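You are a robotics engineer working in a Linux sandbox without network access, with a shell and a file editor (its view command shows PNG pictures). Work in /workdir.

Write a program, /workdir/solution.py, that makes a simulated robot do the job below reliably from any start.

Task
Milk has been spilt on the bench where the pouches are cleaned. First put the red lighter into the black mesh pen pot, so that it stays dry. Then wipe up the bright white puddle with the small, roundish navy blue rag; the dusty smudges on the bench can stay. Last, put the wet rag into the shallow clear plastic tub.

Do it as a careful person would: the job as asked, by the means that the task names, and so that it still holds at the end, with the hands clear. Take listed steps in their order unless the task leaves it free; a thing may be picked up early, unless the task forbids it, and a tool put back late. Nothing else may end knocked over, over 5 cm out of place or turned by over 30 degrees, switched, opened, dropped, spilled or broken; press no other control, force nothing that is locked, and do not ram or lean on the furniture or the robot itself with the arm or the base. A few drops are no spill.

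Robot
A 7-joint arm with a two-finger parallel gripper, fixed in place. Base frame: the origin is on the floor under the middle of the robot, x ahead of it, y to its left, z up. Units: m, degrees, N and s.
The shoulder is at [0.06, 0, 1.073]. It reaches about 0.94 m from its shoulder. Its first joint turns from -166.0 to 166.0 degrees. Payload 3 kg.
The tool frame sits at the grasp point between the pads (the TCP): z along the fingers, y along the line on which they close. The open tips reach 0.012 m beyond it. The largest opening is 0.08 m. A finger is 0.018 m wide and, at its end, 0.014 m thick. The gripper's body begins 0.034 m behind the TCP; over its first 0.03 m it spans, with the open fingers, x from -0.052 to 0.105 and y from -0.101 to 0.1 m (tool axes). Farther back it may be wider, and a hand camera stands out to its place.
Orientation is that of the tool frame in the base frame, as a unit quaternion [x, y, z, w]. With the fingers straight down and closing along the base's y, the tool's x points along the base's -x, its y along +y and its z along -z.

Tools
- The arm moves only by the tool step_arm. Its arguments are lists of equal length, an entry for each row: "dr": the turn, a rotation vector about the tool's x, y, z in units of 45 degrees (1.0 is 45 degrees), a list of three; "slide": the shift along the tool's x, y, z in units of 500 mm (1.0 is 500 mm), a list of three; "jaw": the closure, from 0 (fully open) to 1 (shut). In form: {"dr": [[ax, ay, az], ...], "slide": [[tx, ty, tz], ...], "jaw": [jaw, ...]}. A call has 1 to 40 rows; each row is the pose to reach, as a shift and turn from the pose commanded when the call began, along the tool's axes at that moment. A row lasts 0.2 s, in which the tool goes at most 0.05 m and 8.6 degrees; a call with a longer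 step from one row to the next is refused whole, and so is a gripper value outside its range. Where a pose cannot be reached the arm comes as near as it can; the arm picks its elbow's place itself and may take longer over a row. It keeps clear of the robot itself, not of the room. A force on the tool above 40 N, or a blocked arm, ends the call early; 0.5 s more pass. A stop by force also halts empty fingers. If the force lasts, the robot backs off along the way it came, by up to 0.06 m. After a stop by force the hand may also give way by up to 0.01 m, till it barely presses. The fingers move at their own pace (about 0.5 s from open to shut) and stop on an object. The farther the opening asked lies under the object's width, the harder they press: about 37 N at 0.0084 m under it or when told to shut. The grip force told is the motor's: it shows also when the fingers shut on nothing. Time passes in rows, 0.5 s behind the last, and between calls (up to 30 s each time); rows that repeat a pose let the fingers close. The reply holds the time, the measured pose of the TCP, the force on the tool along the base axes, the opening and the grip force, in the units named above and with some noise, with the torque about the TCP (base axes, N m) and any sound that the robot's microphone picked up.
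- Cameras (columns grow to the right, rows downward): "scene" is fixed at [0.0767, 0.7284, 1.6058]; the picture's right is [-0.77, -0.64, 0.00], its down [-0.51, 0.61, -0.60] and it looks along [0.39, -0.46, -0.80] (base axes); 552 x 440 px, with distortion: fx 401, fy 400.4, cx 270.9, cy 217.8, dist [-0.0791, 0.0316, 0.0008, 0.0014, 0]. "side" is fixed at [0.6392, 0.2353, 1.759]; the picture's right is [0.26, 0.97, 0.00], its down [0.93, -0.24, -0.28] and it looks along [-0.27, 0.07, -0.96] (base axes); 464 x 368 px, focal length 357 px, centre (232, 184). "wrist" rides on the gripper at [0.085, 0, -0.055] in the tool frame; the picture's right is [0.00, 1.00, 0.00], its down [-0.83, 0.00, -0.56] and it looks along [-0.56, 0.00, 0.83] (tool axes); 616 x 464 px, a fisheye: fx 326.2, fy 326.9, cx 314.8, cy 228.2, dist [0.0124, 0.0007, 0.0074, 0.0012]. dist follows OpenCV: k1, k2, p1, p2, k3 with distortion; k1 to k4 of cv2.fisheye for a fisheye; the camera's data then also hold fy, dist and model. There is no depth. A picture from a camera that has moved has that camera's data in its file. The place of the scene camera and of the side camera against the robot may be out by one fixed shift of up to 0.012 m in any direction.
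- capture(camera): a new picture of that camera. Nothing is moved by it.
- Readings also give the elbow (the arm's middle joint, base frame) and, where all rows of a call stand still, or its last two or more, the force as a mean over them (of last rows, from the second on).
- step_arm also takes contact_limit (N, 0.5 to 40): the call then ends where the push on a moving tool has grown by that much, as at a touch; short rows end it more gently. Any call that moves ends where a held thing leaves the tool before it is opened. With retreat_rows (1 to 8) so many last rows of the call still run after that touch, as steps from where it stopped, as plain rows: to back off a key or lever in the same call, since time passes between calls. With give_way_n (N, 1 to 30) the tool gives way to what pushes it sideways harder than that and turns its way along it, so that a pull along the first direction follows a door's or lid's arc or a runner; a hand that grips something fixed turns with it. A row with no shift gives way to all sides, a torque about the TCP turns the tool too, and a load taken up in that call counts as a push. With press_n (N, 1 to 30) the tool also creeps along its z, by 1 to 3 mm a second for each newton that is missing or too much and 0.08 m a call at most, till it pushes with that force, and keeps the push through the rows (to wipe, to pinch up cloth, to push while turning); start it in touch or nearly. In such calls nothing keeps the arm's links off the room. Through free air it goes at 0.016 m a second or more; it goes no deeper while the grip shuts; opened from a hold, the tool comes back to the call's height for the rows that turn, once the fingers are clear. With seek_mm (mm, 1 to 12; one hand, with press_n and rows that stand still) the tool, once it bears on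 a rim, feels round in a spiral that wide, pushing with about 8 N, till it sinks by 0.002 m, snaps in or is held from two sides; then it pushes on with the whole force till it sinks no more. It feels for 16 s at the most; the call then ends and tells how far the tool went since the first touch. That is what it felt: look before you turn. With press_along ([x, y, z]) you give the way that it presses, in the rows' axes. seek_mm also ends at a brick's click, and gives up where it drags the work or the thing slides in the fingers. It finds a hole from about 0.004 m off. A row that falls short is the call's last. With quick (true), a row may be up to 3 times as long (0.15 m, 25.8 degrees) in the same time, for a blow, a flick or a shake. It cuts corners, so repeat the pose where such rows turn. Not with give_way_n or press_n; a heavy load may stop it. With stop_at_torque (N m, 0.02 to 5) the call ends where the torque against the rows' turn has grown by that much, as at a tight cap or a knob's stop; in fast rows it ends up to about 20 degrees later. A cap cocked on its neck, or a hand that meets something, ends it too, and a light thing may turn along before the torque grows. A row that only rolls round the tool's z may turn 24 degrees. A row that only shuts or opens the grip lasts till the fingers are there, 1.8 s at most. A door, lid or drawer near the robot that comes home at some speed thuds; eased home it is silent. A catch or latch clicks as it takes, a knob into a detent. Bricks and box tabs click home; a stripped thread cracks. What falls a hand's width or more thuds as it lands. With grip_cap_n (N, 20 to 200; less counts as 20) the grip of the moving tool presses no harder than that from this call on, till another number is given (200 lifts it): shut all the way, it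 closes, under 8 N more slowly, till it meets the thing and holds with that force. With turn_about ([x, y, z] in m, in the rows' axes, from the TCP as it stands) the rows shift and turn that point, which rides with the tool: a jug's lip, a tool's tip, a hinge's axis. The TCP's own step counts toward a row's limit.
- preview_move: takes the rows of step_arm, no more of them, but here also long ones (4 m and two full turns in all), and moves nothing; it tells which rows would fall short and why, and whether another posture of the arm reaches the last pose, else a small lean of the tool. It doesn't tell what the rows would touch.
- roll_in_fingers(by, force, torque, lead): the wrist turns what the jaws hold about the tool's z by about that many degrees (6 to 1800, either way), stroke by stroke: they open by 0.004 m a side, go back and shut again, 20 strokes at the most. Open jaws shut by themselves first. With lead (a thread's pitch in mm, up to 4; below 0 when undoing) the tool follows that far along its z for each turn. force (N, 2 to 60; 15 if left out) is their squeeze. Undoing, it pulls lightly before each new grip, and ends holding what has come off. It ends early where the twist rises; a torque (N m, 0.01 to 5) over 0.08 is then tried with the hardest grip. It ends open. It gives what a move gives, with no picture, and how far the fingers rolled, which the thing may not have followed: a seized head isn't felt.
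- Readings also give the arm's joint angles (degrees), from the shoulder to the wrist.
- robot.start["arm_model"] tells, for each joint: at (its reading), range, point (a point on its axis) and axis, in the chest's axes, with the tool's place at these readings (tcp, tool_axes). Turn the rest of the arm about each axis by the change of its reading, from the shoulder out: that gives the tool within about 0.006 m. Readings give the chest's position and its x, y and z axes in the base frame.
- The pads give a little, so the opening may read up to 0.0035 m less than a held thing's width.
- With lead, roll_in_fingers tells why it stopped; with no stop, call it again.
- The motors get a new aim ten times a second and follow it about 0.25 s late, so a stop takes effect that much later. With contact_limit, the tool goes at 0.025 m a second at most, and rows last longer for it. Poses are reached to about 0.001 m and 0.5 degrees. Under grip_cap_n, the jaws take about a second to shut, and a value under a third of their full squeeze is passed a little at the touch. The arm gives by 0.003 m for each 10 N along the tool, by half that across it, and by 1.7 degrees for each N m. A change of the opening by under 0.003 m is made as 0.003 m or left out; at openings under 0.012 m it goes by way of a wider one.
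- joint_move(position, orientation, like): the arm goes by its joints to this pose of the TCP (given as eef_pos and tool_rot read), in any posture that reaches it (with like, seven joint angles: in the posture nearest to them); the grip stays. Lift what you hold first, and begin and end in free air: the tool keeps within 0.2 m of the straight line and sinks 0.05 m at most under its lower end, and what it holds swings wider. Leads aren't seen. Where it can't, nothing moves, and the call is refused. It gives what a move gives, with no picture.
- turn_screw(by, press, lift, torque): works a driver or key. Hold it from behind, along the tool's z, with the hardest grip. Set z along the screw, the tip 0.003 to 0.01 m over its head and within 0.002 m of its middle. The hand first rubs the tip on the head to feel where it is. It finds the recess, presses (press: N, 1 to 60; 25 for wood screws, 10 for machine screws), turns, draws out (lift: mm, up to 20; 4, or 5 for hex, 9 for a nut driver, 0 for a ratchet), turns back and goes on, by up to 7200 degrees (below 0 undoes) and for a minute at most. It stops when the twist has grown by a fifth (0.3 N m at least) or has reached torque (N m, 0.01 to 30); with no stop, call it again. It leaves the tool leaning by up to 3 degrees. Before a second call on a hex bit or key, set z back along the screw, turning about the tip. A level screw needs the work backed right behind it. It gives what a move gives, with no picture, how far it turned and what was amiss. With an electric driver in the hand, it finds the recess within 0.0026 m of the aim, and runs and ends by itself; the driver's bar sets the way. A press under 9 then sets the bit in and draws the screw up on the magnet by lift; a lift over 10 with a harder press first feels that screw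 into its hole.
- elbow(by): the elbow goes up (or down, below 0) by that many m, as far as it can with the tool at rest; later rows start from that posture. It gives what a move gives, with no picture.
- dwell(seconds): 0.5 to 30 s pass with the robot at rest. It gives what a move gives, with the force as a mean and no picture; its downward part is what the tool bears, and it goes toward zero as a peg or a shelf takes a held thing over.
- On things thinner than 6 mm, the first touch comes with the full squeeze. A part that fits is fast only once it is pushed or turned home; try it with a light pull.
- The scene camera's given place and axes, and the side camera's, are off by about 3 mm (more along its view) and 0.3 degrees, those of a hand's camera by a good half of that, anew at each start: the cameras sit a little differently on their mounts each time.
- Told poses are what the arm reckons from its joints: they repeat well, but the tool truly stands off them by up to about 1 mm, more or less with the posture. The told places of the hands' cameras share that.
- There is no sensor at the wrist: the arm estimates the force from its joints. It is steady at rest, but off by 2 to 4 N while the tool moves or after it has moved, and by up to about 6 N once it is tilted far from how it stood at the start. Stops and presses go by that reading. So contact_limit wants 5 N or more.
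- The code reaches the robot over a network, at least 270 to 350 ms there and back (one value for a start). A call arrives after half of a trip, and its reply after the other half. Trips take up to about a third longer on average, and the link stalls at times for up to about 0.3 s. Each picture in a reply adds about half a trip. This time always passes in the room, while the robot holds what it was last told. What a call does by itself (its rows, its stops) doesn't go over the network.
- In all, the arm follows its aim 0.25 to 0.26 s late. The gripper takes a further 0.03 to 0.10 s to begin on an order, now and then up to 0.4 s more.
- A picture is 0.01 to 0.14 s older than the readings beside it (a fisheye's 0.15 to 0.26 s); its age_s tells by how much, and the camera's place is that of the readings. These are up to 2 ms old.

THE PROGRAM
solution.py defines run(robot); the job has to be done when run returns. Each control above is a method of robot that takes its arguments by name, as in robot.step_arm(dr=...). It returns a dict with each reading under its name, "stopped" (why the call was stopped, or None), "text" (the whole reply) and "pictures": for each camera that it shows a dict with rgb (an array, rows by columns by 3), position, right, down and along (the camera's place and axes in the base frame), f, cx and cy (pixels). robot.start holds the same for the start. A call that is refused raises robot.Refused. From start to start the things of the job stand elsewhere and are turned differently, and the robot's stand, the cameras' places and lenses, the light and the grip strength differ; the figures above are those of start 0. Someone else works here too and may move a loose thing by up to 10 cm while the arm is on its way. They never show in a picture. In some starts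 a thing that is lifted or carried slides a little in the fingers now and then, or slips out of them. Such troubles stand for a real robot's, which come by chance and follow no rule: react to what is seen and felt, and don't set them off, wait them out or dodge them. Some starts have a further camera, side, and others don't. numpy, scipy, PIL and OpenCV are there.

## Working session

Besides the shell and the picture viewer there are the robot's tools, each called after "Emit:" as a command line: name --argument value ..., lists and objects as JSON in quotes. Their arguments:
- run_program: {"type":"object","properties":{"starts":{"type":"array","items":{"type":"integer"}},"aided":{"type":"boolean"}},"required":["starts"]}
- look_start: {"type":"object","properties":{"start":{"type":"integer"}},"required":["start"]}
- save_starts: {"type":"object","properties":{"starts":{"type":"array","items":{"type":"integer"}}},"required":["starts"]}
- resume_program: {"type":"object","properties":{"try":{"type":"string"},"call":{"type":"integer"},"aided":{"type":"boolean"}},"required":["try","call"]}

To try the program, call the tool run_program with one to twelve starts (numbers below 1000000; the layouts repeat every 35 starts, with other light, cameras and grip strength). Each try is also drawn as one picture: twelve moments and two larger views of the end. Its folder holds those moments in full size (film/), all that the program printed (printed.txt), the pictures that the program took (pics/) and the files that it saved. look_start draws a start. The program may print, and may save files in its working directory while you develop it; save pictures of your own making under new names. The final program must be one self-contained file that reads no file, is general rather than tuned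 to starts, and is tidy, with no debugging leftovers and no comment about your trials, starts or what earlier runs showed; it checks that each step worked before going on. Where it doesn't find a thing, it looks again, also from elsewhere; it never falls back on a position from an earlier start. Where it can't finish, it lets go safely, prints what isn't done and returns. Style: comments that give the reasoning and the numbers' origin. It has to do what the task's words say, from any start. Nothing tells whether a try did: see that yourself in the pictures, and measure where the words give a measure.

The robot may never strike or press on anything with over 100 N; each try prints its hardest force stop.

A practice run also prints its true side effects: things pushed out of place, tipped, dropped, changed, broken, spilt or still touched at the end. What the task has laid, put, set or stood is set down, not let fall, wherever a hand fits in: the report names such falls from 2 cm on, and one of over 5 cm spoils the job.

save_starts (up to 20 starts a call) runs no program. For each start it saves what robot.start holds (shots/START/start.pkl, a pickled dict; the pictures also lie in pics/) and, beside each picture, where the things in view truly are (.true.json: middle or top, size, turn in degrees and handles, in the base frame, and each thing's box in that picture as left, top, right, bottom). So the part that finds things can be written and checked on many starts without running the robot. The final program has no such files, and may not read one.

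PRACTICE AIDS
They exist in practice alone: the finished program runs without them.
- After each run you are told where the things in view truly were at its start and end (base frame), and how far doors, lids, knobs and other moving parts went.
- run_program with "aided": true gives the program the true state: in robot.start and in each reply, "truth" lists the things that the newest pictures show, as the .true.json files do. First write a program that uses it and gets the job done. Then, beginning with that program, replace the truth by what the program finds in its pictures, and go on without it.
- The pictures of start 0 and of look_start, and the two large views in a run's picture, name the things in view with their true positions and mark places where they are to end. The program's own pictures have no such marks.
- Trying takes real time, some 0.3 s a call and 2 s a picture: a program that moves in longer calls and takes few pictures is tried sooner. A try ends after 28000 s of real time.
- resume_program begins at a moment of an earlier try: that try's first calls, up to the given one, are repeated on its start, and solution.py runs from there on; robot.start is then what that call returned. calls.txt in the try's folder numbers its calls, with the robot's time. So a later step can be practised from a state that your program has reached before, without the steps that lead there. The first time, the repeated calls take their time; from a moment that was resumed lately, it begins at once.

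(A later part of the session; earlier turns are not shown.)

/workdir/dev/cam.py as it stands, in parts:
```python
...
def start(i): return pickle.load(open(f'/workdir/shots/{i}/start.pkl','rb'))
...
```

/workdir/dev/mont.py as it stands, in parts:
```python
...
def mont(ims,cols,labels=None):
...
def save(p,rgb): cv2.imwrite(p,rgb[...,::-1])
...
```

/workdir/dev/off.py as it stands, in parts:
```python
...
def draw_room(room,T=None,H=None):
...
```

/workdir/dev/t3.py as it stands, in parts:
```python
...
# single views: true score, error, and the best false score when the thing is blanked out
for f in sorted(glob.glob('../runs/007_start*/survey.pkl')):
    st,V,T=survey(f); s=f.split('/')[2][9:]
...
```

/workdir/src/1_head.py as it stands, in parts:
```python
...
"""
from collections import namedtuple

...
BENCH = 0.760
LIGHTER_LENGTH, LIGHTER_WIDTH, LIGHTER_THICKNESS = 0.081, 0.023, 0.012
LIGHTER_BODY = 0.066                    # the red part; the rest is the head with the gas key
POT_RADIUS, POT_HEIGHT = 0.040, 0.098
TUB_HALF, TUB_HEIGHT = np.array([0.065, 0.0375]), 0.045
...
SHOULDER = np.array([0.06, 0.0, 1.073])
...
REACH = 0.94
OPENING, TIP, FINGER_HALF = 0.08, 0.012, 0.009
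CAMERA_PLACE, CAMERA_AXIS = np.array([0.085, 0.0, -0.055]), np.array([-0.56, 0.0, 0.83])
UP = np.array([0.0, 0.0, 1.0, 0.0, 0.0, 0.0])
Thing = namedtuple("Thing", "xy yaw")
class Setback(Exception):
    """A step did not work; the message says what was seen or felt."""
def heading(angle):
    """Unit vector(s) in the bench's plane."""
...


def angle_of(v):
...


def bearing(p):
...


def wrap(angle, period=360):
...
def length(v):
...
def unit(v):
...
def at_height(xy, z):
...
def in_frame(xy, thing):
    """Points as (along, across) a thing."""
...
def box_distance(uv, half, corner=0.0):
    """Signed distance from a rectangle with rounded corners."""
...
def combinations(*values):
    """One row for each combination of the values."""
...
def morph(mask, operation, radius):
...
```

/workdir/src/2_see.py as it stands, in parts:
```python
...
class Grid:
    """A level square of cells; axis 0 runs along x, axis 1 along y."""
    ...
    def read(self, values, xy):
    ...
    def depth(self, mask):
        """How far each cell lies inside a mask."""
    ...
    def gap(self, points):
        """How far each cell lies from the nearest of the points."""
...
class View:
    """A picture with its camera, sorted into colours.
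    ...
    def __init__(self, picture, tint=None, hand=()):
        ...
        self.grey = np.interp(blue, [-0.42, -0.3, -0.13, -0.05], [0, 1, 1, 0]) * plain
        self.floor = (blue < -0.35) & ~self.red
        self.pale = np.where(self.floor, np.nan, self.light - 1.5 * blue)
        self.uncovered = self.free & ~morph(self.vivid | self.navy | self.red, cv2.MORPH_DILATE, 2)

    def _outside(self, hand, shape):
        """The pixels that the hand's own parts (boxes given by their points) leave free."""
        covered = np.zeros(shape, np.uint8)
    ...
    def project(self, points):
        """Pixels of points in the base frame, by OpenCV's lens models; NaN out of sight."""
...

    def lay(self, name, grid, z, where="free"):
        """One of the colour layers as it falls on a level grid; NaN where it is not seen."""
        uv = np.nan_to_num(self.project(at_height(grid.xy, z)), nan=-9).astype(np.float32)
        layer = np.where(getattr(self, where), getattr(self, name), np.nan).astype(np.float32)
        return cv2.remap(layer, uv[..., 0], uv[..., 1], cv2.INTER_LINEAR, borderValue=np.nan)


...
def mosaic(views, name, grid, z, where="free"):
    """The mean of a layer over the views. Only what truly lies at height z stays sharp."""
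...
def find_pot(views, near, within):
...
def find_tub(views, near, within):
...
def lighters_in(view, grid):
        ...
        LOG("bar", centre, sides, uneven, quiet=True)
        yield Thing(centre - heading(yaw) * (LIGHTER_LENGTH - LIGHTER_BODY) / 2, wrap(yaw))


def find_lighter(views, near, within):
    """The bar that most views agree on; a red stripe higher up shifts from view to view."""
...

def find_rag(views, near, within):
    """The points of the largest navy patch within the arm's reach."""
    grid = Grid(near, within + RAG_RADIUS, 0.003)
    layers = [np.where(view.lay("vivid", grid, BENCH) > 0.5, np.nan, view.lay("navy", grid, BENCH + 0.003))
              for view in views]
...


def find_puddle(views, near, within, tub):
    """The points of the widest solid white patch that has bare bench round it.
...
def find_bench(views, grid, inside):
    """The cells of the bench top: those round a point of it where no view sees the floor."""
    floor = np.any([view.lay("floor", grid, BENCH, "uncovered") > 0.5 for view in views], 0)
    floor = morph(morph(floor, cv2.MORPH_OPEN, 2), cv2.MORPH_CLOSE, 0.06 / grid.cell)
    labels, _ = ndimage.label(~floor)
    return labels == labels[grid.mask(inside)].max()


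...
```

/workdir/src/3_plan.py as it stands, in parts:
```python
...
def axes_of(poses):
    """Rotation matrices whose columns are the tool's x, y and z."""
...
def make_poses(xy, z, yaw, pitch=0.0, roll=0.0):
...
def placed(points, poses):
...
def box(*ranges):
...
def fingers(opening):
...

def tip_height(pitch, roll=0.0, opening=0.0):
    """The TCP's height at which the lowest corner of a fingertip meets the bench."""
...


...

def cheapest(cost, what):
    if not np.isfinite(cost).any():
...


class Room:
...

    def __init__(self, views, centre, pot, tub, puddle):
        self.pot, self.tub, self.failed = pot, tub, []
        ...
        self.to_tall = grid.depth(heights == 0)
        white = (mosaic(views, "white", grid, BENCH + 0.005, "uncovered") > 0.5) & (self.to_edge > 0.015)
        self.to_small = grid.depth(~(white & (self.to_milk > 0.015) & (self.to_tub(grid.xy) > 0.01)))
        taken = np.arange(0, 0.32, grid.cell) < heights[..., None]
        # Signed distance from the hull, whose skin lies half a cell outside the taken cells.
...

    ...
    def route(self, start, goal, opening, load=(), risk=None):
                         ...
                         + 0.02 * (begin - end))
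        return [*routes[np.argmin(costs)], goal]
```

View /workdir/dev/a.png

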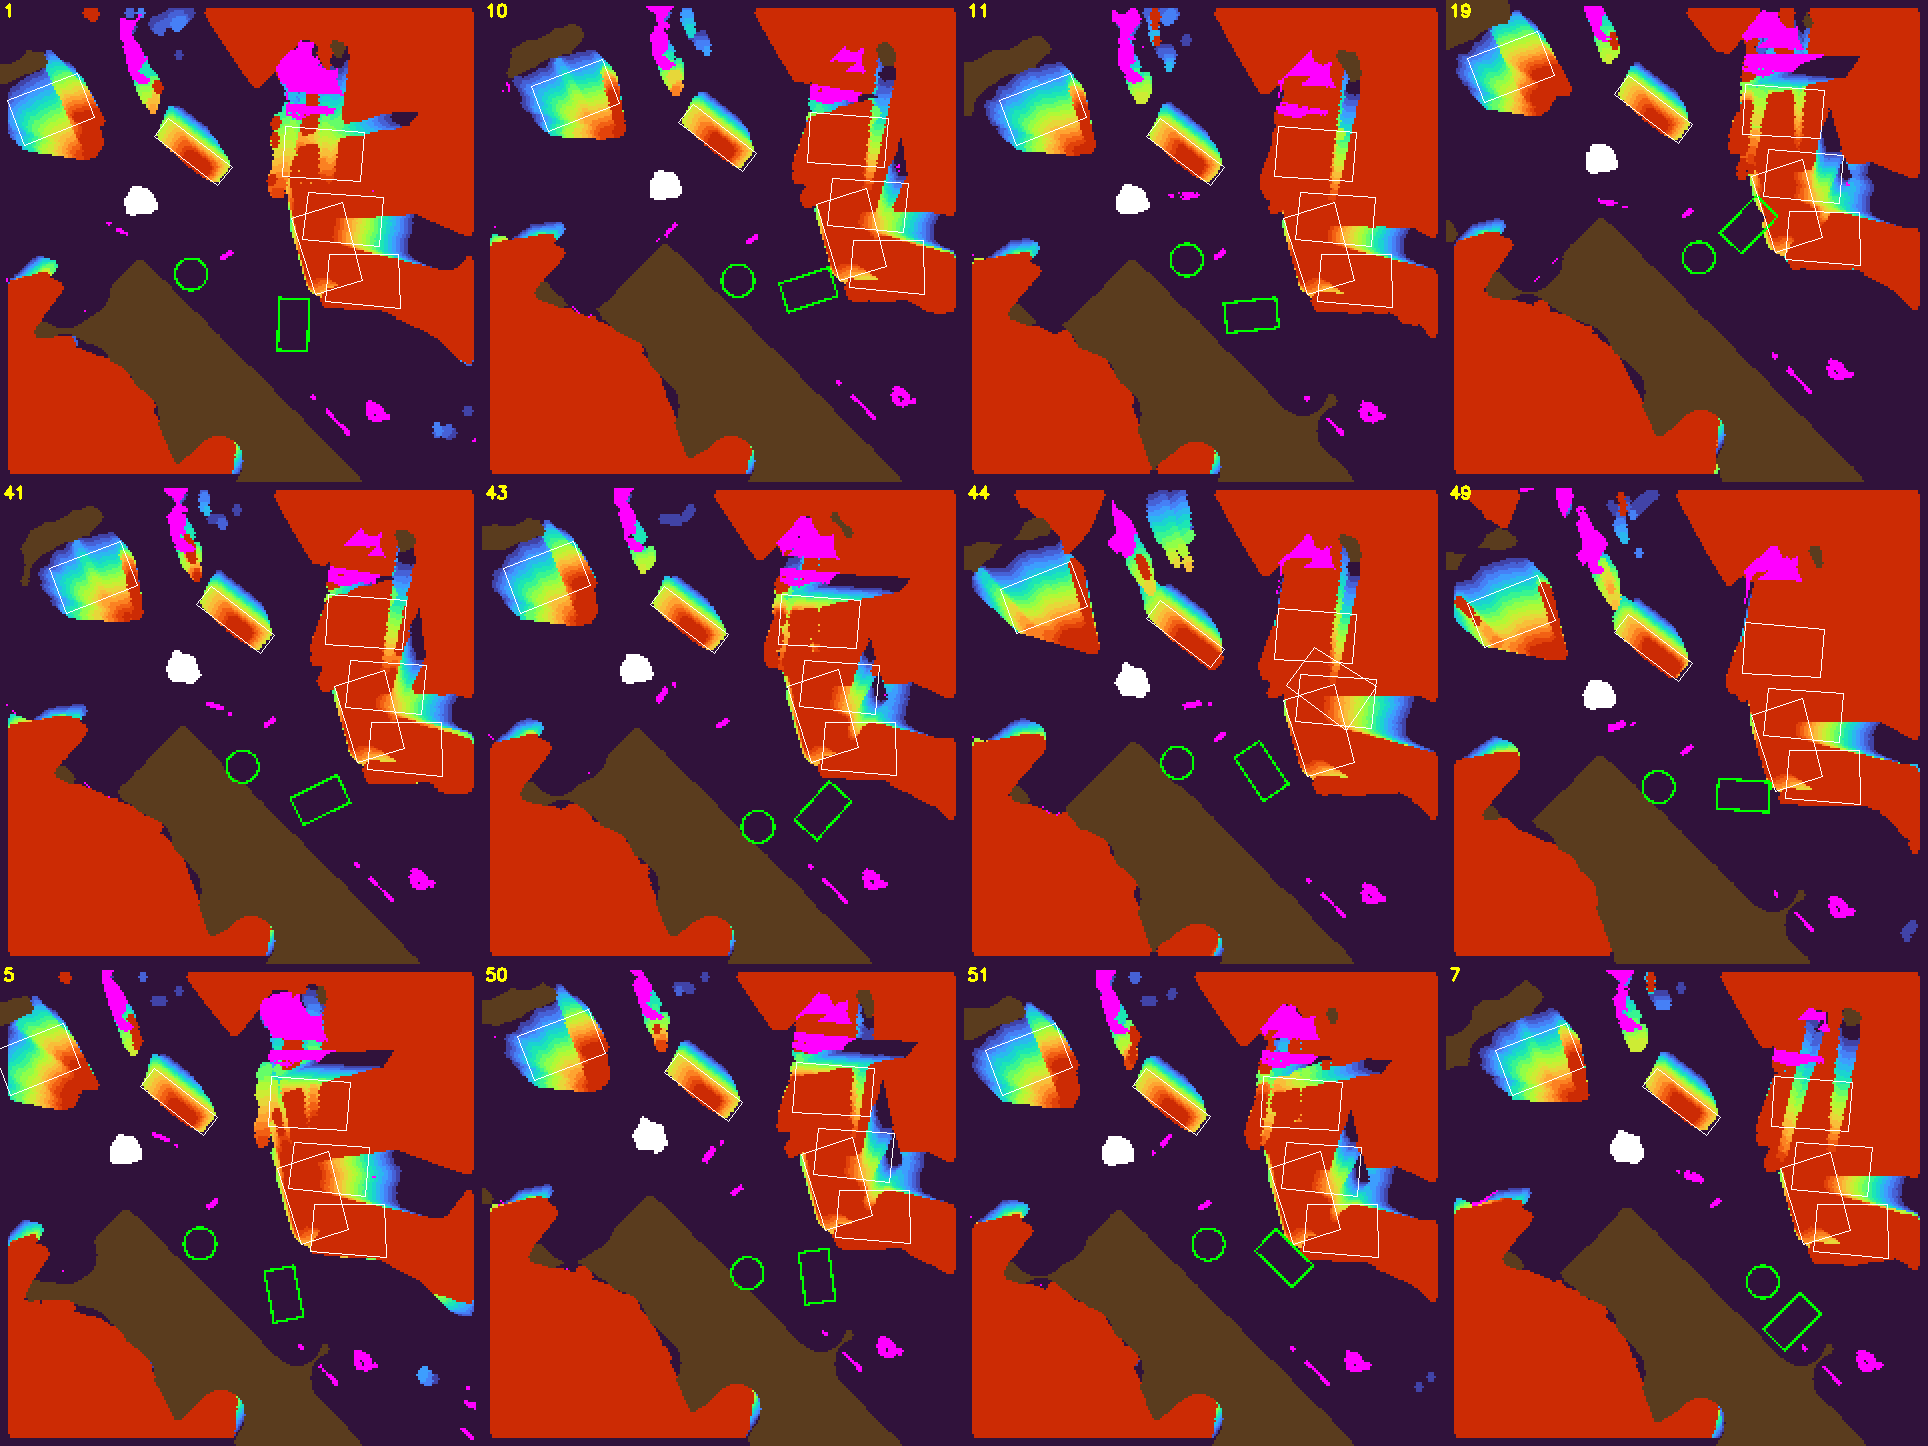

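```bash
cd /workdir; python - <<'E'
s=open('src/2_see.py').read()
s=s.replace('''    floor = np.any([view.lay("floor", grid, BENCH, "uncovered") > 0.5 for view in views], 0)
    floor = morph(morph(floor, cv2.MORPH_OPEN, 2), cv2.MORPH_CLOSE, 0.06 / grid.cell)
    labels, _ = ndimage.label(~floor)
''','''    layers = np.array([view.lay("floor", grid, BENCH) for view in views])
    floor = morph((layers > 0.5).any(0) | np.isnan(layers).all(0), cv2.MORPH_OPEN, 0.015 / grid.cell)
    labels, _ = ndimage.label(~floor)
''')
s=s.replace('''        self.floor = (blue < -0.35) & ~self.red
        self.pale = np.where(self.floor, np.nan, self.light - 1.5 * blue)
        self.uncovered = self.free & ~morph(self.vivid | self.navy | self.red, cv2.MORPH_DILATE, 2)
''','''        self.uncovered = self.free & ~morph(self.vivid | self.navy | self.red, cv2.MORPH_DILATE, 2)
        self.floor = (blue < -0.35) & self.uncovered
        self.pale = np.where(self.floor, np.nan, self.light - 1.5 * blue)
''')
s=s.replace('''def find_rag(views, near, within):''','''def find_rag(views, near, within, z=BENCH + 0.003):''')
s=s.replace('''view.lay("vivid", grid, BENCH) > 0.5, np.nan, view.lay("navy", grid, BENCH + 0.003))''','''view.lay("vivid", grid, z) > 0.5, np.nan, view.lay("navy", grid, z))''')
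s=s.replace('''    def lay(self, name, grid, z, where="free"):
        """One of the colour layers as it falls on a level grid; NaN where it is not seen."""
        uv = np.nan_to_num(self.project(at_height(grid.xy, z)), nan=-9).astype(np.float32)
        layer = np.where(getattr(self, where), getattr(self, name), np.nan).astype(np.float32)
        return cv2.remap(layer, uv[..., 0], uv[..., 1], cv2.INTER_LINEAR, borderValue=np.nan)
''','''    def sample(self, name, points, where="free"):
        """One of the colour layers at points in the base frame; NaN where it is not seen."""
        uv = np.nan_to_num(self.project(points), nan=-9).astype(np.float32)
        layer = np.where(getattr(self, where), getattr(self, name), np.nan).astype(np.float32)
        values = cv2.remap(layer, uv[..., 0], uv[..., 1], cv2.INTER_LINEAR, borderValue=np.nan)
        return values.reshape(points.shape[:-1])

    def lay(self, name, grid, z, where="free"):
        """A colour layer as it falls on a level grid."""
        return self.sample(name, at_height(grid.xy, z), where)
''')
open('src/2_see.py','w').write(s)
s=open('src/3_plan.py').read()
s=s.replace("def __init__(self, views, centre, pot, tub, puddle):","def __init__(self, views, centre, pot, tub, lighter, puddle):")
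s=s.replace('''        white = (mosaic(views, "white", grid, BENCH + 0.005, "uncovered") > 0.5) & (self.to_edge > 0.015)
        self.to_small = grid.depth(~(white & (self.to_milk > 0.015) & (self.to_tub(grid.xy) > 0.01)))
''','''        # Chalk and the like: whatever is white, too low for the hull and no part of the job.
        known = np.min([self.to_edge, self.to_milk, self.to_tub(grid.xy),
                        box_distance(in_frame(grid.xy, lighter), LIGHTER_HALF)], 0) < 0.012
        self.to_small = grid.depth(known | ~(mosaic(views, "white", grid, BENCH + 0.005, "uncovered") > 0.5))
''')
s=s.replace("return [*routes[np.argmin(costs)], goal]","poses = routes[np.argmin(costs)]\n        # The arm rounds corners unless it rests in them for a row.\n        return [poses[0], *poses, poses[-1], goal]")
s=s.replace('''def tip_height(''','''def lighter_in_hand(along, pitch):
    """The lighter in the tool frame, gripped on the bench so far ahead of its middle."""
    points = box((-LIGHTER_HALF[0], LIGHTER_HALF[0]), (-LIGHTER_HALF[1], LIGHTER_HALF[1]),
                 (BENCH, BENCH + LIGHTER_THICKNESS))
    pose = np.array([along, 0, grip_height(pitch), 0, pitch, 0])
    return (points - pose[:3]) @ axes_of(pose)


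def grip_height(pitch):
    """As low as the tips go without touching: the pose may be off by 1 mm."""
    return tip_height(pitch) + 0.0018


def tip_height(''')
open('src/3_plan.py','w').write(s)
s=open('src/1_head.py').read()
s=s.replace("LIGHTER_LENGTH, LIGHTER_WIDTH, LIGHTER_THICKNESS = 0.081, 0.023, 0.012","LIGHTER_HALF, LIGHTER_THICKNESS = np.array([0.0405, 0.0115]), 0.012")
open('src/1_head.py','w').write(s)
s=open('src/2_see.py').read()
s=s.replace("(LIGHTER_LENGTH - LIGHTER_BODY) / 2","(LIGHTER_HALF[0] - LIGHTER_BODY / 2)")
open('src/2_see.py','w').write(s)
E
cat > src/4_grips.py <<'E'
# ---------------------------------------------------------------------------- choice of poses

FOOT_GRIP = LIGHTER_HALF[0] - 0.008     # the pads' middle from the lighter's middle
RAG_OPENING = 0.048                     # gathers a fold that fills the pads
RAG_CARRY = BENCH + 0.115               # the hanging rag then clears the bench by 0.035 m

Grip = namedtuple("Grip", "pose opening load cost")


def yaws_at(xy, step=15):
    """The yaws that joint 7 allows over a place."""
    return bearing(xy) + np.arange(-105, 196, step)


def camera_pose(room, start, eye, target, opening):
    """A pose from which the hand camera, at or near eye, has the target in its middle."""
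    pull, yaw, pitch, roll = combinations(np.arange(0, 0.2, 0.025), yaws_at(eye)[:-3],
                                          range(-10, 41, 10), range(-20, 21, 10)).T
    poses = make_poses(eye[:2] - pull[:, None] * heading(bearing(eye)), eye[2], yaw, pitch, roll)
    axes = axes_of(poses)
    miss = np.degrees(length(axes @ CAMERA_AXIS - unit(at_height(target, BENCH) - poses[:, :3])))
    poses[:, :3] -= axes @ CAMERA_PLACE
    cost = (miss / 14) ** 2 + pull / 0.02 + length(poses[:, 3:] - start[3:]) / 90 + (roll / 25) ** 2
    cost = room.cost(poses, opening, base=cost) if room else cost + strain(poses)
    return poses[cheapest(cost, "look")]


def fingertip_cost(room, rag, poses, opening):
    """Keeps open fingers that go down to the bench out of the milk, the rag and the chalk."""
    tips = placed(np.vstack(fingers(opening)[:2]), poses)[..., :2]
    spare = np.min([room.to_milk, room.to_small, room.grid.gap(rag)], 0)
    return 3 * shortfall(room.grid.read(spare, tips).min(1), -0.001, 0.012)


def foot_grips(room, rag, xy, yaw, pitch):
    """Poses that take lighters by the foot, leaning over it, and their costs.

    The fingers do not fit into the pot. Held like this and tilted the other way, the
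    lighter reaches down inside it by nearly its whole length, and its key is not touched.
    """
    poses = make_poses(xy + FOOT_GRIP * heading(yaw), grip_height(pitch), yaw, pitch)
    base = (38 - pitch) / 6 + fingertip_cost(room, rag, poses, 0.04)
    return poses, room.cost(poses, 0.04, base=base)


def plan_foot_grip(room, rag, lighter):
    yaw, pitch = combinations(lighter.yaw + np.array([-360, 0, 360]), range(20, 39, 3)).T
    poses, cost = foot_grips(room, rag, lighter.xy, yaw, pitch)
    k = np.argmin(cost)
    return Grip(poses[k], 0.04, lighter_in_hand(FOOT_GRIP, pitch[k]), cost[k])


def plan_plain_grip(room, rag, lighter):
    """Any grip that lifts the lighter, and the turn from the hand's yaw to the lighter's.

    Beside a pouch the jaws may have to come down askew; they then swing it into line.
    """
    along, skew, flip, pitch = combinations([0.0, 0.012, 0.024], range(-50, 51, 10),
                                            range(-360, 361, 180), range(-20, 31, 10)).T
    poses = make_poses(lighter.xy + along[:, None] * heading(lighter.yaw), grip_height(pitch),
                       lighter.yaw + flip + skew, pitch)
    slant = np.radians(np.abs(skew))
    openings = 2 * (LIGHTER_HALF[1] / np.cos(slant) + FINGER_HALF * np.tan(slant) + 0.008)
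    swung = poses[:, None, :2] + ((np.linspace(-1, 1, 5) * LIGHTER_HALF[0] - along[:, None])[..., None]
                                  * heading(lighter.yaw + skew)[:, None])
    wet = 3 * shortfall(room.grid.read(room.to_milk, swung).min(1), 0.016, 0.03)
    cost = (skew / 25) ** 2 + (pitch / 20) ** 2 + along / 0.03 + np.where(skew == 0, 0, wet)
    for opening in np.unique(openings):
        same = openings == opening
        cost[same] = room.cost(poses[same], opening,
                               base=cost[same] + fingertip_cost(room, rag, poses[same], opening))
    k = cheapest(cost, "take the lighter")
    load = lighter_in_hand(along[k] * heading(flip[k])[0], pitch[k])
    return Grip(poses[k], openings[k], load, cost[k]), -flip[k]


def plan_relay(room, rag, grip, turn):
    """A pose that lays the held lighter on a dry, open spot, turned to suit the foot grip."""
    spare = np.min([room.to_edge, room.to_milk - 0.01, room.to_small, room.grid.gap(rag) + 0.01,
                    room.to_tub(room.grid.xy), room.to_pot(room.grid.xy)], 0)
    shift = np.arange(-0.24, 0.25, 0.03)
    options = combinations(grip.pose[0] + shift, grip.pose[1] + shift, yaws_at(grip.pose, 20))
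    options = options[room.grid.read(spare, options[:, :2]) > 0.05]
    poses = make_poses(options[:, :2], grip.pose[2], options[:, 2], grip.pose[4])
    middle = placed(grip.load, poses).mean(1)[:, :2]
    yaw = bearing(middle) + 45 + wrap(poses[:, 3] + turn - bearing(middle) - 45)
    base = (foot_grips(room, rag, middle, yaw, 35)[1] + shortfall(room.grid.read(spare, middle), 0.045, 0.07)
            + length(poses[:, :2] - grip.pose[:2]) / 0.06 + np.abs(poses[:, 3] - grip.pose[3]) / 120)
    return poses[cheapest(room.cost(poses, 0.04, [grip.load], base=base), "lay the lighter down")]


def plan_pot_entry(room, start, load):
    """The pose in which the held lighter hangs in the pot, the fingers just over its rim."""
    yaw, pitch = combinations(yaws_at(room.pot.xy), range(-45, 1, 5)).T
    poses = make_poses(room.pot.xy, BENCH + POT_HEIGHT - 0.002, yaw, pitch)
    head = load[length(load) > length(load).max() - 0.005].mean(0)
    reach = (axes_of(poses) @ head)[:, :2]
    # The fingertips need more of the pot's width than the lighter's head does.
    poses[:, :2] -= 0.35 * reach
    base = (shortfall(-length(reach), -0.042, -0.018) + (pitch / 35) ** 2 + np.abs(yaw - start[3]) / 120
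            + 2 * np.maximum(heading(yaw - bearing(poses))[:, 0], 0) ** 4)  # a straight wrist steers badly
    return poses[cheapest(room.cost(poses, 2 * LIGHTER_HALF[1], pot=False, base=base), "reach the pot")]


def plan_pinch(room, start, rag):
    """The pose in which the open fingertips stand on the middle of the rag."""
    shift = np.array([-0.012, 0.0, 0.012])
    dx, dy, yaw, pitch = combinations(shift, shift, yaws_at(rag.mean(0)), range(-20, 21, 5)).T
    poses = make_poses(rag.mean(0) + np.stack([dx, dy], 1), tip_height(pitch) + 0.002, yaw, pitch)
    tips = placed(np.array([[0, -RAG_OPENING / 2, TIP], [0, RAG_OPENING / 2, TIP]]), poses)[..., :2]
    base = (np.hypot(dx, dy) / 0.012 + (pitch / 10) ** 2 + np.abs(yaw - start[3]) / 240
            + np.abs(yaw - bearing(poses)) / 120 + room.grid.read(room.grid.gap(rag), tips).sum(1) / 0.01)
    return poses[cheapest(room.cost(poses, RAG_OPENING, base=base), "take the rag")]


def plan_wipe(room, start, milk):
    """Corners of the wiping path: over the landing, the landing, and three lanes over the milk."""
    centre = (milk.min(0) + milk.max(0)) / 2
    radius = length(milk - centre).max()
    # The rag spreads some 0.045 m round the fingers, and should land on dry bench.
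    landing, end, lane = radius + 0.055, radius + 0.015, max(0.55 * radius, 0.012)
    pattern = np.array([(-landing - 0.025, 0), (-landing, 0), (end, 0), (end, lane),
                        (-end, lane), (-end, -lane), (end, -lane)])
    way, yaw, pitch = combinations(bearing(centre) + np.arange(0, 360, 15), yaws_at(centre), [-12, 0, 12]).T
    xy = centre + pattern @ heading(np.stack([way, way + 90], 1))
    paths = make_poses(xy, tip_height(pitch)[:, None] + 0.003, yaw[:, None], pitch[:, None])
    spare = np.min([room.grid.read(np.minimum(room.to_edge + 0.02, room.to_small), xy),
                    room.to_pot(xy), room.to_tub(xy)], 0)
    base = shortfall(spare, 0.035, 0.09) + (3 * heading(way - yaw)[:, :1] ** 2  # the fold goes broadside on
                                            + (np.abs(pitch) / 6 + np.abs(yaw - start[3]) / 120)[:, None])
    cost = room.cost(paths.reshape(-1, 6), 0.0, base=base.ravel()).reshape(base.shape).max(1)
    return paths[cheapest(cost, "wipe")]


def plan_glance(room, start, xy, risk):
    """A pose from which the camera sees a place past the hanging rag: 0.125 m to one side."""
    side, yaw, pitch = combinations([-0.125, 0.125], yaws_at(xy), [-10, 0, 10]).T
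    poses = make_poses(xy + side[:, None] * heading(yaw + 90) + 0.02 * heading(yaw), RAG_CARRY + 0.02, yaw, pitch)
    base = (length(poses[:, :2] - start[:2]) / 0.1 + np.abs(yaw - start[3]) / 60 + np.abs(pitch) / 10
            + room.grid.read(risk, poses[:, :2]) / 5)
    return poses[cheapest(room.cost(poses, 0.0, [HANGING_RAG], base=base), "look past the rag")]


def plan_tub_entry(room, start):
    """The pose that lays the rag's fold along the tub, the fingertips 0.018 m over its floor."""
    along, across, skew, flip, pitch, roll, rise = combinations(
        [-0.012, 0, 0.012], [-0.006, 0, 0.006], range(-36, 37, 12), range(-360, 361, 180),
        range(-30, 31, 10), [-15, 0, 15], [0, 0.012]).T
    tub = room.tub
    xy = tub.xy + along[:, None] * heading(tub.yaw) + across[:, None] * heading(tub.yaw + 90)
    poses = make_poses(xy, BENCH + 0.03 + rise, tub.yaw + flip + skew, pitch, roll)
    base = (np.abs(along) / 0.008 + np.abs(across) / 0.004 + (skew / 15) ** 2 + (pitch / 18) ** 2
            + (roll / 12) ** 2 + rise / 0.006 + np.abs(poses[:, 3] - start[3]) / 180)
    return poses[cheapest(room.cost(poses, 0.0, base=base), "reach the tub")]
E
cat > src/5_job.py <<'E'
# ---------------------------------------------------------------------------- the arm

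class Arm:
    """Moves the tool through poses given in the base frame."""

    def __init__(self, robot):
        self.robot, self.opening = robot, OPENING
        self._note(robot.start)

    def _note(self, reply):
        position, self.width = np.array(reply["eef_pos"], float), reply["grip_width"]
        upturned = Rotation.from_quat(reply["tool_rot"]) * Rotation.from_rotvec([0, np.pi, 0])
        yaw, pitch, roll = upturned.as_euler("ZYX", degrees=True)
        about = bearing(position) - reply["joint angles"][6]    # tells the yaw's whole turns
        self.pose = np.array([*position, about + wrap(yaw - about), pitch, -roll])
        return reply["stopped"]

    def unfold(self, pose):
        """Goes by the joints into the plain elbow-up posture, which later moves then keep."""
        like = [bearing(pose), 15, 0, 95, 0, 70, bearing(pose) - pose[3]]
        self._note(self.robot.joint_move(position=pose[:3].tolist(), like=[float(q) for q in like],
                                         orientation=Rotation.from_matrix(axes_of(pose)).as_quat().tolist()))

    def follow(self, poses, step=0.03, **options):
        """Rows of at most step m and 7 degrees through the poses; returns why it stopped, if it did."""
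        rows = [self.pose]
        for pose in poses:
            turn = np.degrees(Rotation.from_matrix(axes_of(rows[-1]).T @ axes_of(pose)).magnitude())
            count = max(length(pose[:3] - rows[-1][:3]) / step, max(turn, length(pose[3:] - rows[-1][3:])) / 7)
            rows += list(np.linspace(rows[-1], pose, int(count) + 2)[1:])
        for first in range(1, len(rows), 40):
            part, axes = np.array(rows[first:first + 40]), axes_of(self.pose)
            if "press_n" in options:
                options["press_along"] = (-axes[2]).tolist()    # straight down
            stopped = self._note(self.robot.step_arm(
                dr=(Rotation.from_matrix(axes.T @ axes_of(part)).as_rotvec() / (np.pi / 4)).tolist(),
                slide=((part[:, :3] - self.pose[:3]) @ axes / 0.5).tolist(),
                jaw=[float(1 - self.opening / OPENING)] * len(part), **options))
            if stopped:
                return stopped
        return None

    def go(self, poses, step=0.03, **options):
        """Like follow, for moves that have to arrive."""
        stopped = self.follow(poses, step, **options)
        error = self.pose - poses[-1]
        if stopped or length(error[:3]) > 0.008 or length(wrap(error[3:])) > 3:
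            raise Setback(f"a move ended early: {stopped or 'it fell short'}")

    def stay(self, rows, **options):
        return self.follow([self.pose] * rows, **options)

    def jaws(self, opening, rows=3, **options):
        self.opening = opening
        self.stay(rows, **options)


# ---------------------------------------------------------------------------- the job

class Job:
    """The steps of the job. Each can be begun again from wherever a setback left things."""

    def __init__(self, robot):
        self.robot, self.arm = robot, Arm(robot)
        self.room = self.tint = self.held = self.load = None
        self.lighter = self.rag = self.puddle = self.milk = None
        self.centre = self.first_guess()
        self.detours = iter([12, -24, 60, -100, 150, -200])

    # Looking.

    def first_guess(self):
        """The middle of the work: the rag if a start picture shows it, else where they look."""
        views = [View(picture) for picture in self.robot.start["pictures"].values()]
        for view in views:
            rag = find_rag([view], SHOULDER[:2], REACH)
            if rag is not None:
                return rag.mean(0)
        eye, along = views[0].eye, views[0].axes[2]
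        return SHOULDER[:2] + 0.8 * REACH * heading(bearing(eye + along * (BENCH - eye[2]) / along[2]))

    def picture(self):
        hand = [placed(part, self.arm.pose) for part in fingers(self.arm.width) + PALM]
        return View(self.robot.capture(camera="wrist")["pictures"]["wrist"], self.tint, hand)

    def look_down(self, xy, height=0.26):
        eye = at_height(xy, BENCH + height)
        self.travel(camera_pose(self.room, self.arm.pose, eye, xy, self.arm.opening))
        return self.picture()

    def scan(self):
        """Six views in two rows, from 0.39 m up; the far row looks down the pouches' fronts."""
        way, far = bearing(self.centre), length(self.centre - SHOULDER[:2])
        side = 22 if bearing(self.arm.pose) > way else -22
        views = []
        for turn, out in ((side, -0.2), (0, -0.2), (-side, -0.2), (-side, 0.03), (0, 0.03), (side, 0.03)):
            eye, target = (SHOULDER[:2] + (far + r) * heading(way + turn) for r in (out, out / 2 - 0.03))
            pose = camera_pose(None, self.arm.pose, at_height(eye, BENCH + 0.39), target, OPENING)
            if views:
                self.arm.follow([pose], 0.045)
            else:
                self.rise(pose[2])
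                self.arm.unfold(pose)
            views.append(self.picture())
        return views

    def survey(self):
        views = self.scan()
        pot, tub, lighter, rag = (find(views, self.centre, 0.55)
                                  for find in (find_pot, find_tub, find_lighter, find_rag))
        puddle = tub and find_puddle(views, self.centre, 0.55, tub)
        for name, thing in zip(("pot", "tub", "lighter", "rag", "puddle"), (pot, tub, lighter, rag, puddle)):
            if thing is None:
                way = bearing(self.centre) + next(self.detours)
                self.centre = SHOULDER[:2] + 0.8 * REACH * heading(way)
                raise Setback(f"did not see the {name}")
        self.lighter, self.rag, self.puddle, self.milk = lighter, rag, puddle, puddle
        self.room = Room(views, self.centre, pot, tub, lighter, puddle)
        # Close-ups show too little bench to tell its colour from.
        self.tint = np.median([view.tint for view in views], 0)

    def search(self, find, near, name):
        """Looks for a thing from above where it was last seen, and then all over the bench."""
        thing = find([self.look_down(near)], near, 0.16)
        if thing is None:
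            thing = find(self.scan(), self.centre, 0.55)
        if thing is None:
            raise Setback(f"did not see the {name}")
        return thing

    def pot_moved(self, view):
        """Takes the pot's place from a new picture, if that shows it; tells whether it changed."""
        before = self.room.pot
        self.room.pot = find_pot([view], before.xy, 0.12) or before
        return length(self.room.pot.xy - before.xy) > 0.012

    # Moving.

    def risk(self):
        """How bad each place on the bench is for the held thing to be carried over."""
        room, xy = self.room, self.room.grid.xy
        hazards = [(room.to_edge, 20), (room.to_tall, 5), (room.to_small, 5)]
        hazards += [(room.to_milk, 20), (room.to_tub(xy), 5)] if self.held == "lighter" else [(room.to_pot(xy), 20)]
        return sum(weight * np.clip(1 - gap / 0.08, 0, 1) for gap, weight in hazards)

    def travel(self, goal):
        arm = self.arm
        if self.held:
            way = self.room.route(arm.pose, goal, arm.width, [self.load], self.risk())
        else:
            way = self.room.route(arm.pose, goal, max(arm.width, arm.opening))
        try:
            arm.go(way, 0.03 if self.held else 0.04)
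        except Setback:
            self.room.failed.append(goal)
            raise

    def rise(self, z):
        if z > self.arm.pose[2] + 0.002:
            self.arm.follow([self.arm.pose + (z - self.arm.pose[2]) * UP], 0.015)

    def check_hold(self):
        """Notices when the fingers have come together on nothing."""
        if self.held and self.arm.width < {"lighter": 0.006, "rag": 0.001}[self.held]:
            name, self.held = self.held, None
            raise Setback(f"the {name} is not in the fingers")

    def attempt(self, step, tries):
        for left in reversed(range(tries)):
            try:
                return step()
            except (Setback, self.robot.Refused) as trouble:
                if not left:
                    raise
                print(f"{trouble}; trying again")
            with suppress(Setback):
                self.check_hold()
            self.rise(BENCH + 0.05)

    # The lighter.

    def take_lighter(self, grip):
        """Comes over the lighter, corrects the aim from a last picture, grips and lifts it."""
        arm, aimed = self.arm, self.lighter
        arm.opening = grip.opening
        self.travel(grip.pose + 0.045 * UP)
        view = self.picture()
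        seen = find_lighter([view], aimed.xy, 0.13)
        self.lighter = seen or aimed
        if self.pot_moved(view):
            raise Setback("the pot is not where it was")
        if seen is None or length(seen.xy - aimed.xy) > 0.01 or abs(wrap(seen.yaw - aimed.yaw)) > 8:
            raise Setback("the lighter is not where it was")
        pose = grip.pose.copy()
        pose[:2] = seen.xy + in_frame(pose[:2], aimed)[0] * heading(seen.yaw)
        pose[3] += wrap(seen.yaw - aimed.yaw)
        arm.go([pose + 0.025 * UP], 0.015)
        arm.go([pose], 0.005, contact_limit=8)
        arm.jaws(0.0)
        self.held, self.load = "lighter", grip.load
        self.check_hold()
        arm.go([pose + 0.025 * UP], 0.01)
        self.check_hold()

    def set_down(self, pose):
        """Lowers the held thing to a pose, or until it touches, lets go and draws back."""
        arm = self.arm
        arm.follow([pose + 0.015 * UP], 0.015)
        arm.follow([pose], 0.003, contact_limit=6)
        arm.jaws(0.04)
        self.held = None
        self.rise(pose[2] + 0.04)

    def fetch_lighter(self):
        """Ends holding the lighter by its foot, after laying it elsewhere if there is no room."""
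        self.lighter = self.search(find_lighter, self.lighter.xy, "lighter")
        grip = plan_foot_grip(self.room, self.rag, self.lighter)
        LOG("foot grip", grip.pose, grip.cost)
        if grip.cost > 7:
            plain, turn = plan_plain_grip(self.room, self.rag, self.lighter)
            spot = plan_relay(self.room, self.rag, plain, turn)
            LOG("relay", plain.pose, plain.opening, plain.cost, spot)
            self.take_lighter(plain)
            self.travel(spot + 0.025 * UP)
            self.check_hold()
            self.set_down(spot)
            self.lighter = self.search(find_lighter, spot[:2], "lighter")
            grip = plan_foot_grip(self.room, self.rag, self.lighter)
        if not np.isfinite(grip.cost):
            raise Setback("found no room for the hand at the lighter's foot")
        self.take_lighter(grip)

    def lower_into_pot(self):
        arm, room = self.arm, self.room
        entry = plan_pot_entry(room, arm.pose, self.load)
        above = (BENCH + POT_HEIGHT + 0.028 - placed(self.load, entry)[:, 2].min()) * UP
        aimed = room.pot
        self.travel(entry + above)
        self.check_hold()
        if self.pot_moved(self.picture()):
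            raise Setback("the pot is not where it was")
        entry[:2] += room.pot.xy - aimed.xy
        arm.go([entry + above - 0.015 * UP])
        arm.follow([entry], 0.005, contact_limit=6)
        self.check_hold()
        if arm.pose[2] > entry[2] + 0.012:
            self.rise(entry[2] + above[2])
            raise Setback("the lighter met something on its way into the pot")
        arm.jaws(arm.width + 0.009)
        self.held = None
        self.rise(entry[2] + 0.06)

    def lighter_in_pot(self):
        view = self.look_down(self.room.pot.xy)
        if self.pot_moved(view):
            view = self.look_down(self.room.pot.xy)
        grid = Grid(self.room.pot.xy, 0.1, 0.001)
        red, inside = view.lay("red", grid, BENCH + POT_HEIGHT) > 0.5, self.room.to_pot(grid.xy) < 0
        LOG("red in pot", red[inside].sum(), red.sum())
        return red[inside].sum() * grid.cell ** 2 > 5e-5

    def stow_lighter(self):
        if not self.held:
            if self.room.to_pot(self.arm.pose[:2]) < 0.03 and self.lighter_in_pot():
                return
            self.fetch_lighter()
        self.lower_into_pot()
        if not self.lighter_in_pot():
            raise Setback("the lighter is not to be seen in the pot")

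    # The rag.

    def take_rag(self):
        """Stands the open fingertips on the rag and gathers a fold between them."""
        arm = self.arm
        arm.opening = RAG_OPENING
        self.rag = self.search(find_rag, self.rag.mean(0), "rag")
        pose = plan_pinch(self.room, arm.pose, self.rag)
        self.travel(pose + 0.07 * UP)
        view = self.picture()
        seen = find_rag([view], self.rag.mean(0), 0.12)
        if self.pot_moved(view):
            raise Setback("the pot is not where it was")
        LOG("rag", self.rag.mean(0), None if seen is None else seen.mean(0), pose)
        if seen is None or length(seen.mean(0) - self.rag.mean(0)) > 0.02:
            raise Setback("the rag is not where it was")
        arm.go([pose + 0.015 * UP], 0.02)
        arm.follow([pose + 0.003 * UP], 0.004, contact_limit=6)
        arm.stay(5, press_n=6)
        arm.jaws(0.0, 5, press_n=6)
        self.held, self.load = "rag", HANGING_RAG
        self.rise(RAG_CARRY)
        self.check_hold()

    def glance(self, xy):
        self.travel(plan_glance(self.room, self.arm.pose, xy, self.risk()))
        self.check_hold()
        return self.picture()

    def milk_left(self):
        centre = self.puddle.mean(0)
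        grid = Grid(centre, 0.1, 0.001)
        white = self.glance(centre).lay("white", grid, BENCH, "uncovered")
        near = grid.gap(self.puddle)
        LOG("milk", (white > 0.5)[near < 0.02].sum(), np.isnan(white)[near < 0.003].mean())
        blobs = grid.blobs((white > 0.5) & (near < 0.02), 6e-6)
        return grid.xy[np.any(blobs, 0)] if blobs else None

    def wipe(self):
        arm = self.arm
        if not self.held:
            self.take_rag()
        over, landing, *lanes = plan_wipe(self.room, arm.pose, self.milk)
        self.travel(over + (RAG_CARRY - over[2]) * UP)
        self.check_hold()
        arm.follow([landing + 0.007 * UP], 0.015)
        arm.stay(5, press_n=5)
        stopped = arm.follow([pose + (arm.pose[2] - pose[2]) * UP for pose in lanes], 0.015, press_n=5)
        self.rise(RAG_CARRY)
        self.check_hold()
        left = self.milk_left()
        if left is not None:
            self.milk = left
            raise Setback("some milk is left" + (f" ({stopped})" if stopped else ""))

    def rag_in_tub(self):
        room = self.room
        view = self.look_down(room.tub.xy)
        tub = find_tub([view], room.tub.xy, 0.12)
        rag = find_rag([view], room.tub.xy, 0.12, BENCH + TUB_HEIGHT)
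        LOG("in tub", tub, None if rag is None else (np.mean(room.to_tub(rag) < 0.004), room.to_tub(rag).max()))
        return rag is not None and np.mean(room.to_tub(rag) < 0.004) > 0.9

    def stow_rag(self):
        arm, room = self.arm, self.room
        if not self.held:
            self.take_rag()
        tub = find_tub([self.glance(room.tub.xy)], room.tub.xy, 0.12)
        if tub is None:
            room.failed.append(arm.pose)
            raise Setback("the tub is not where it was")
        room.tub = tub
        entry = plan_tub_entry(room, arm.pose)
        LOG("tub entry", entry)
        self.travel(entry + (RAG_CARRY + TUB_HEIGHT - 0.015 - entry[2]) * UP)
        self.check_hold()
        self.picture()
        arm.follow([entry + 0.03 * UP], 0.012)
        arm.follow([entry], 0.005, contact_limit=6)
        arm.jaws(0.024)
        self.held, self.rag = None, entry[None, :2]
        self.rise(RAG_CARRY)
        if not self.rag_in_tub():
            raise Setback("the rag does not lie within the tub")

    def let_go(self):
        """Leaves the hand empty and clear of the bench."""
        if self.held:
            self.set_down(self.arm.pose + (BENCH + 0.002 - placed(self.load, self.arm.pose)[:, 2].min()) * UP)
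        self.rise(BENCH + 0.25)


def run(robot):
    job = Job(robot)
    steps = [("finding the things", job.survey, 6), ("the lighter into the pot", job.stow_lighter, 8),
             ("wiping up the milk", job.wipe, 8), ("the rag into the tub", job.stow_rag, 6)]
    try:
        while steps:
            job.attempt(*steps[0][1:])
            steps.pop(0)
        print("done")
    except (Setback, robot.Refused) as trouble:
        print(f"{trouble}. Not done: {', '.join(name for name, _, _ in steps)}")
    job.let_go()
E
sed -i 's/^from collections import namedtuple/from collections import namedtuple\nfrom contextlib import suppress/' src/1_head.py
cat > dev/tail.py <<'E'


import pickle, time, traceback
np.set_printoptions(precision=4, suppress=True, linewidth=200)
_log = []
def LOG(*a, quiet=False):
    if a[0] != 'heights': _log.append('   ' + ' '.join(str(x) for x in a))
class _Rec:
    def __init__(s, r): s.r = r; s.start = r.start; s.Refused = r.Refused; s.calls = []
    def __getattr__(s, n):
        def f(**k):
            try: o = getattr(s.r, n)(**k)
            except s.r.Refused as e:
                s.calls.append((n, k, str(e))); _log.append(f'{n} REFUSED {e}'); raise
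            s.calls.append((n, k, o))
            x = {a: b for a, b in k.items() if a not in ('dr', 'slide', 'jaw', 'press_along', 'position', 'orientation', 'like')}
            if 'eef_pos' in o:
                _log.append(f"{len(s.calls)} {n[:5]} {len(k.get('jaw', []))} {x or ''} t{o['clock']} p{o['eef_pos']} F{o['contact_force']} w{o['grip_width']}/{o['finger_force']} q{np.round(o['joint angles']).astype(int).tolist()} {o['stopped'] or ''} {o.get('sound') or o.get('heard') or ''}")
            else: _log.append(f'{len(s.calls)} {n} {x}')
            return o
        return f
_run = run
def run(robot):
    r = _Rec(robot)
    try: _run(r)
    except Exception: print(traceback.format_exc()[-900:])
    finally:
        open('log.txt', 'w').write('\n'.join(_log) + '\n'); pickle.dump((r.start, r.calls), open('rec.pkl', 'wb'))
_print = print
def print(*a): _log.append('>> ' + ' '.join(map(str, a))); _print(*a)
E
cat > build.py <<'E'
import glob,sys,re
s='\n\n'.join(open(f).read().rstrip('\n')+'\n' for f in sorted(glob.glob('/workdir/src/[1-9]_*.py')))
if 'final' in sys.argv: s=''.join(l for l in s.splitlines(True) if not l.strip().startswith('LOG('))
else: s+=open('/workdir/dev/tail.py').read()
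compile(s,'s','exec'); open('/workdir/solution.py','w').write(s); print(len(s.splitlines()),'lines')
E
python build.py
cat > dev/t1.py <<'E'
from off import *
ims=[];L=[]
for f in sorted(glob.glob('../runs/007_start*/survey.pkl')):
    t0=time.time(); LAST.clear(); st,V,T=survey(f); c=np.array([0.5,0.5])
    d,li,rag,pud,T=pickle.load(open(f.replace('survey','room'),'rb')); pot=Thing(*d['pot']);tub=Thing(*d['tub']);li=Thing(*li)
    room=Room(V,c,pot,tub,li,pud)
    ims.append(draw_room(room,T));L.append(f.split('/')[2][9:])
    g=plan_foot_grip(room,rag,li); print(L[-1],'foot',g.pose,g.cost)
    if g.cost>7:
        p,turn=plan_plain_grip(room,rag,li); sp=plan_relay(room,rag,p,turn); print('   plain',p.pose,p.opening,p.cost,'skew',wrap(p.pose[3]-li.yaw,180),'->',sp)
    s=np.array([.5,.5,1,50,0,0])
    e=plan_pot_entry(room,s,lighter_in_hand(FOOT_GRIP,g.pose[4])); pi=plan_pinch(room,s,rag); w=plan_wipe(room,pi,pud); te=plan_tub_entry(room,w[-1])
    print('   pot',e[3:],'pinch',pi[:2]-rag.mean(0),pi[3:],'wipe',angle_of(w[2]-w[1]),w[0,3:],'tub',in_frame(te[:2],tub),te[2:],wrap(te[3]-tub.yaw,180))
    print('   ',[(a[0][-8:],round(a[1],1)) for a in LAST['cheapest']],round(time.time()-t0,1))
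save('a.png',mont(ims,4,L))
E
cd dev; python t1.py
```

```text
1176 lines
1 foot [  0.2269   0.5137   0.7768 -22.249   35.       0.    ] 0.5627894986797803
   pot [112.889 -30.      0.   ] pinch [0. 0.] [34.4305  0.      0.    ] wipe -2.6580069714127523 [72.342  0.     0.   ] tub [0. 0.] [ 0.802 88.     0.     0.   ] 0.0
    [(' the pot', 1.5), (' the rag', 0.2), ('wipe', 0.6), (' the tub', 4.6)] 5.0
10 foot [ 0.3835  0.5429  0.7768 48.8141 35.      0.    ] 0.7532358145975624
   pot [100.0232 -30.       0.    ] pinch [-0.012 -0.012] [ 45.4249 -10.       0.    ] wipe 170.07152586453873 [80.0715  0.      0.    ] tub [0. 0.] [ 0.802 18.     0.     0.   ] 0.0
    [(' the pot', 1.4), (' the rag', 2.4), ('wipe', 0.3), (' the tub', 4.9)] 5.4
11 foot [   0.4821    0.6126    0.7762 -352.4054   20.        0.    ] inf
   plain [  0.4498   0.6083   0.7762  47.5946 -20.       0.    ] 0.061128161015833446 4.3385751215000985 skew 40.0 -> [  0.2398   0.5183   0.7762  52.3459 -20.       0.    ]
   pot [108.9533 -45.       0.    ] pinch [-0.012  0.   ] [0.403 0.    0.   ] wipe -8.244445469454671 [81.7556  0.      0.    ] tub [0. 0.] [0.802 6.    0.    0.   ] 0.0
    [(' lighter', 4.3), ('ter down', 4.8), (' the pot', 2.4), (' the rag', 1.6), ('wipe', 0.7), (' the tub', 4.9)] 5.6
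19 foot [  0.2829   0.5962   0.7768 174.8056  38.       0.    ] 0.0
   pot [104.2896 -25.       0.    ] pinch [-0.012 -0.012] [  7.244 -15.      0.   ] wipe 162.19947595762594 [87.1995  0.      0.    ] tub [-0.012 -0.   ] [  0.79  10.   -20.    15.  ] -36.0
    [(' the pot', 1.3), (' the rag', 5.1), ('wipe', 0.9), (' the tub', 18.4)] 4.0
41 foot [  0.4148   0.5486   0.7768 160.9065  38.       0.    ] 0.0
   pot [101.4002 -25.       0.    ] pinch [-0.012  0.   ] [ 45.3978 -10.       0.    ] wipe -9.8205413354891 [80.1795  0.      0.    ] tub [0. 0.] [ 0.802 26.     0.     0.   ] 0.0
    [(' the pot', 1.3), (' the rag', 2.4), ('wipe', 0.3), (' the tub', 4.8)] 5.1
43 foot [  0.3378   0.549    0.7768 233.9726  38.       0.    ] 0.2131912371993849
   pot [ 84.5094 -25.       0.    ] pinch [0. 0.] [34.1139  0.      0.    ] wipe 160.51756573739775 [85.5176  0.      0.    ] tub [0. 0.] [ 0.802 48.     0.     0.   ] 0.0
    [(' the pot', 1.1), (' the rag', 0.2), ('wipe', 0.6), (' the tub', 4.7)] 5.3
44 foot [   0.4484    0.5358    0.7762 -527.0054   20.        0.    ] inf
   plain [ 0.4801  0.5431  0.7738 22.9946  0.      0.    ] 0.042528697726124505 0.4234935856905049 skew 10.0 -> [  0.3901   0.5131   0.7738 -32.7214   0.       0.    ]
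   pot [107.1513 -45.       0.    ] pinch [-0.012 -0.012] [60.3203 -5.      0.    ] wipe 21.85848834723927 [66.8585  0.      0.    ] tub [0. 0.] [  0.79 124.    10.    15.  ] 0.0
    [(' lighter', 0.4), ('ter down', 3.4), (' the pot', 2.4), (' the rag', 2.6), ('wipe', 3.4), (' the tub', 8.4)] 5.5
49 foot [  0.3069   0.4819   0.7768 198.4349  38.       0.    ] 0.8421107362259936
   pot [117.6545 -25.       0.    ] pinch [0. 0.] [15.6388  0.      0.    ] wipe 8.754336935342824 [68.7543  0.      0.    ] tub [0. 0.] [ 0.79 -4.    0.    0.  ] 0.0
    [(' the pot', 1.3), (' the rag', 0.4), ('wipe', 2.1), (' the tub', 5.2)] 5.4
5 foot [   0.2814    0.6726    0.7762 -198.435    20.        0.    ] inf
   plain [  0.3009   0.6661   0.7762  31.565  -20.       0.    ] 0.07323321268448525 5.534967688978795 skew 50.0 -> [  0.3309   0.6061   0.7762  65.1192 -20.       0.    ]
   pot [125.0549 -45.       0.    ] pinch [0. 0.] [38.5184  0.      0.    ] wipe 1.5347919051882803 [76.5348  0.      0.    ] tub [0. 0.] [  0.802 101.      0.      0.   ] 0.0
    [(' lighter', 5.5), ('ter down', 1.9), (' the pot', 2.4), (' the rag', 0.2), ('wipe', 0.5), (' the tub', 4.7)] 4.7
50 foot [  0.4534   0.6066   0.7768 232.4314  38.       0.    ] 0.7737584115659745
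   pot [ 93.2662 -25.       0.    ] pinch [-0.012 -0.012] [ 48.9449 -10.       0.    ] wipe 159.08203290143655 [84.082  0.     0.   ] tub [0. 0.] [ 0.802 98.     0.     0.   ] 0.0
    [(' the pot', 1.2), (' the rag', 2.4), ('wipe', 0.5), (' the tub', 4.6)] 4.5
51 foot [   0.4156    0.6754    0.7762 -307.4054   20.        0.    ] inf
   plain [  0.3958   0.6496   0.7762  52.5946 -20.       0.    ] 0.039 1.0473701217725984 skew 0.0 -> [  0.3958   0.5596   0.7762 157.6614 -20.       0.    ]Traceback (most recent call last):
  File "/workdir/dev/t1.py", line 12, in <module>
    e=plan_pot_entry(room,s,lighter_in_hand(FOOT_GRIP,g.pose[4])); pi=plan_pinch(room,s,rag); w=plan_wipe(room,pi,pud); te=plan_tub_entry(room,w[-1])
                                                                                                                           ~~~~~~~~~~~~~~^^^^^^^^^^^^
  File "/workdir/src/4_grips.py", line 154, in plan_tub_entry
    return poses[cheapest(room.cost(poses, 0.0, base=base), "reach the tub")]
                 ~~~~~~~~^^^^^^^^^^^^^^^^^^^^^^^^^^^^^^^^^^^^^^^^^^^^^^^^^^^
  File "/workdir/src/3_plan.py", line 99, in cheapest
    raise Setback(f"found no room for the hand to {what}")
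off.Setback: found no room for the hand to reach the tub
```

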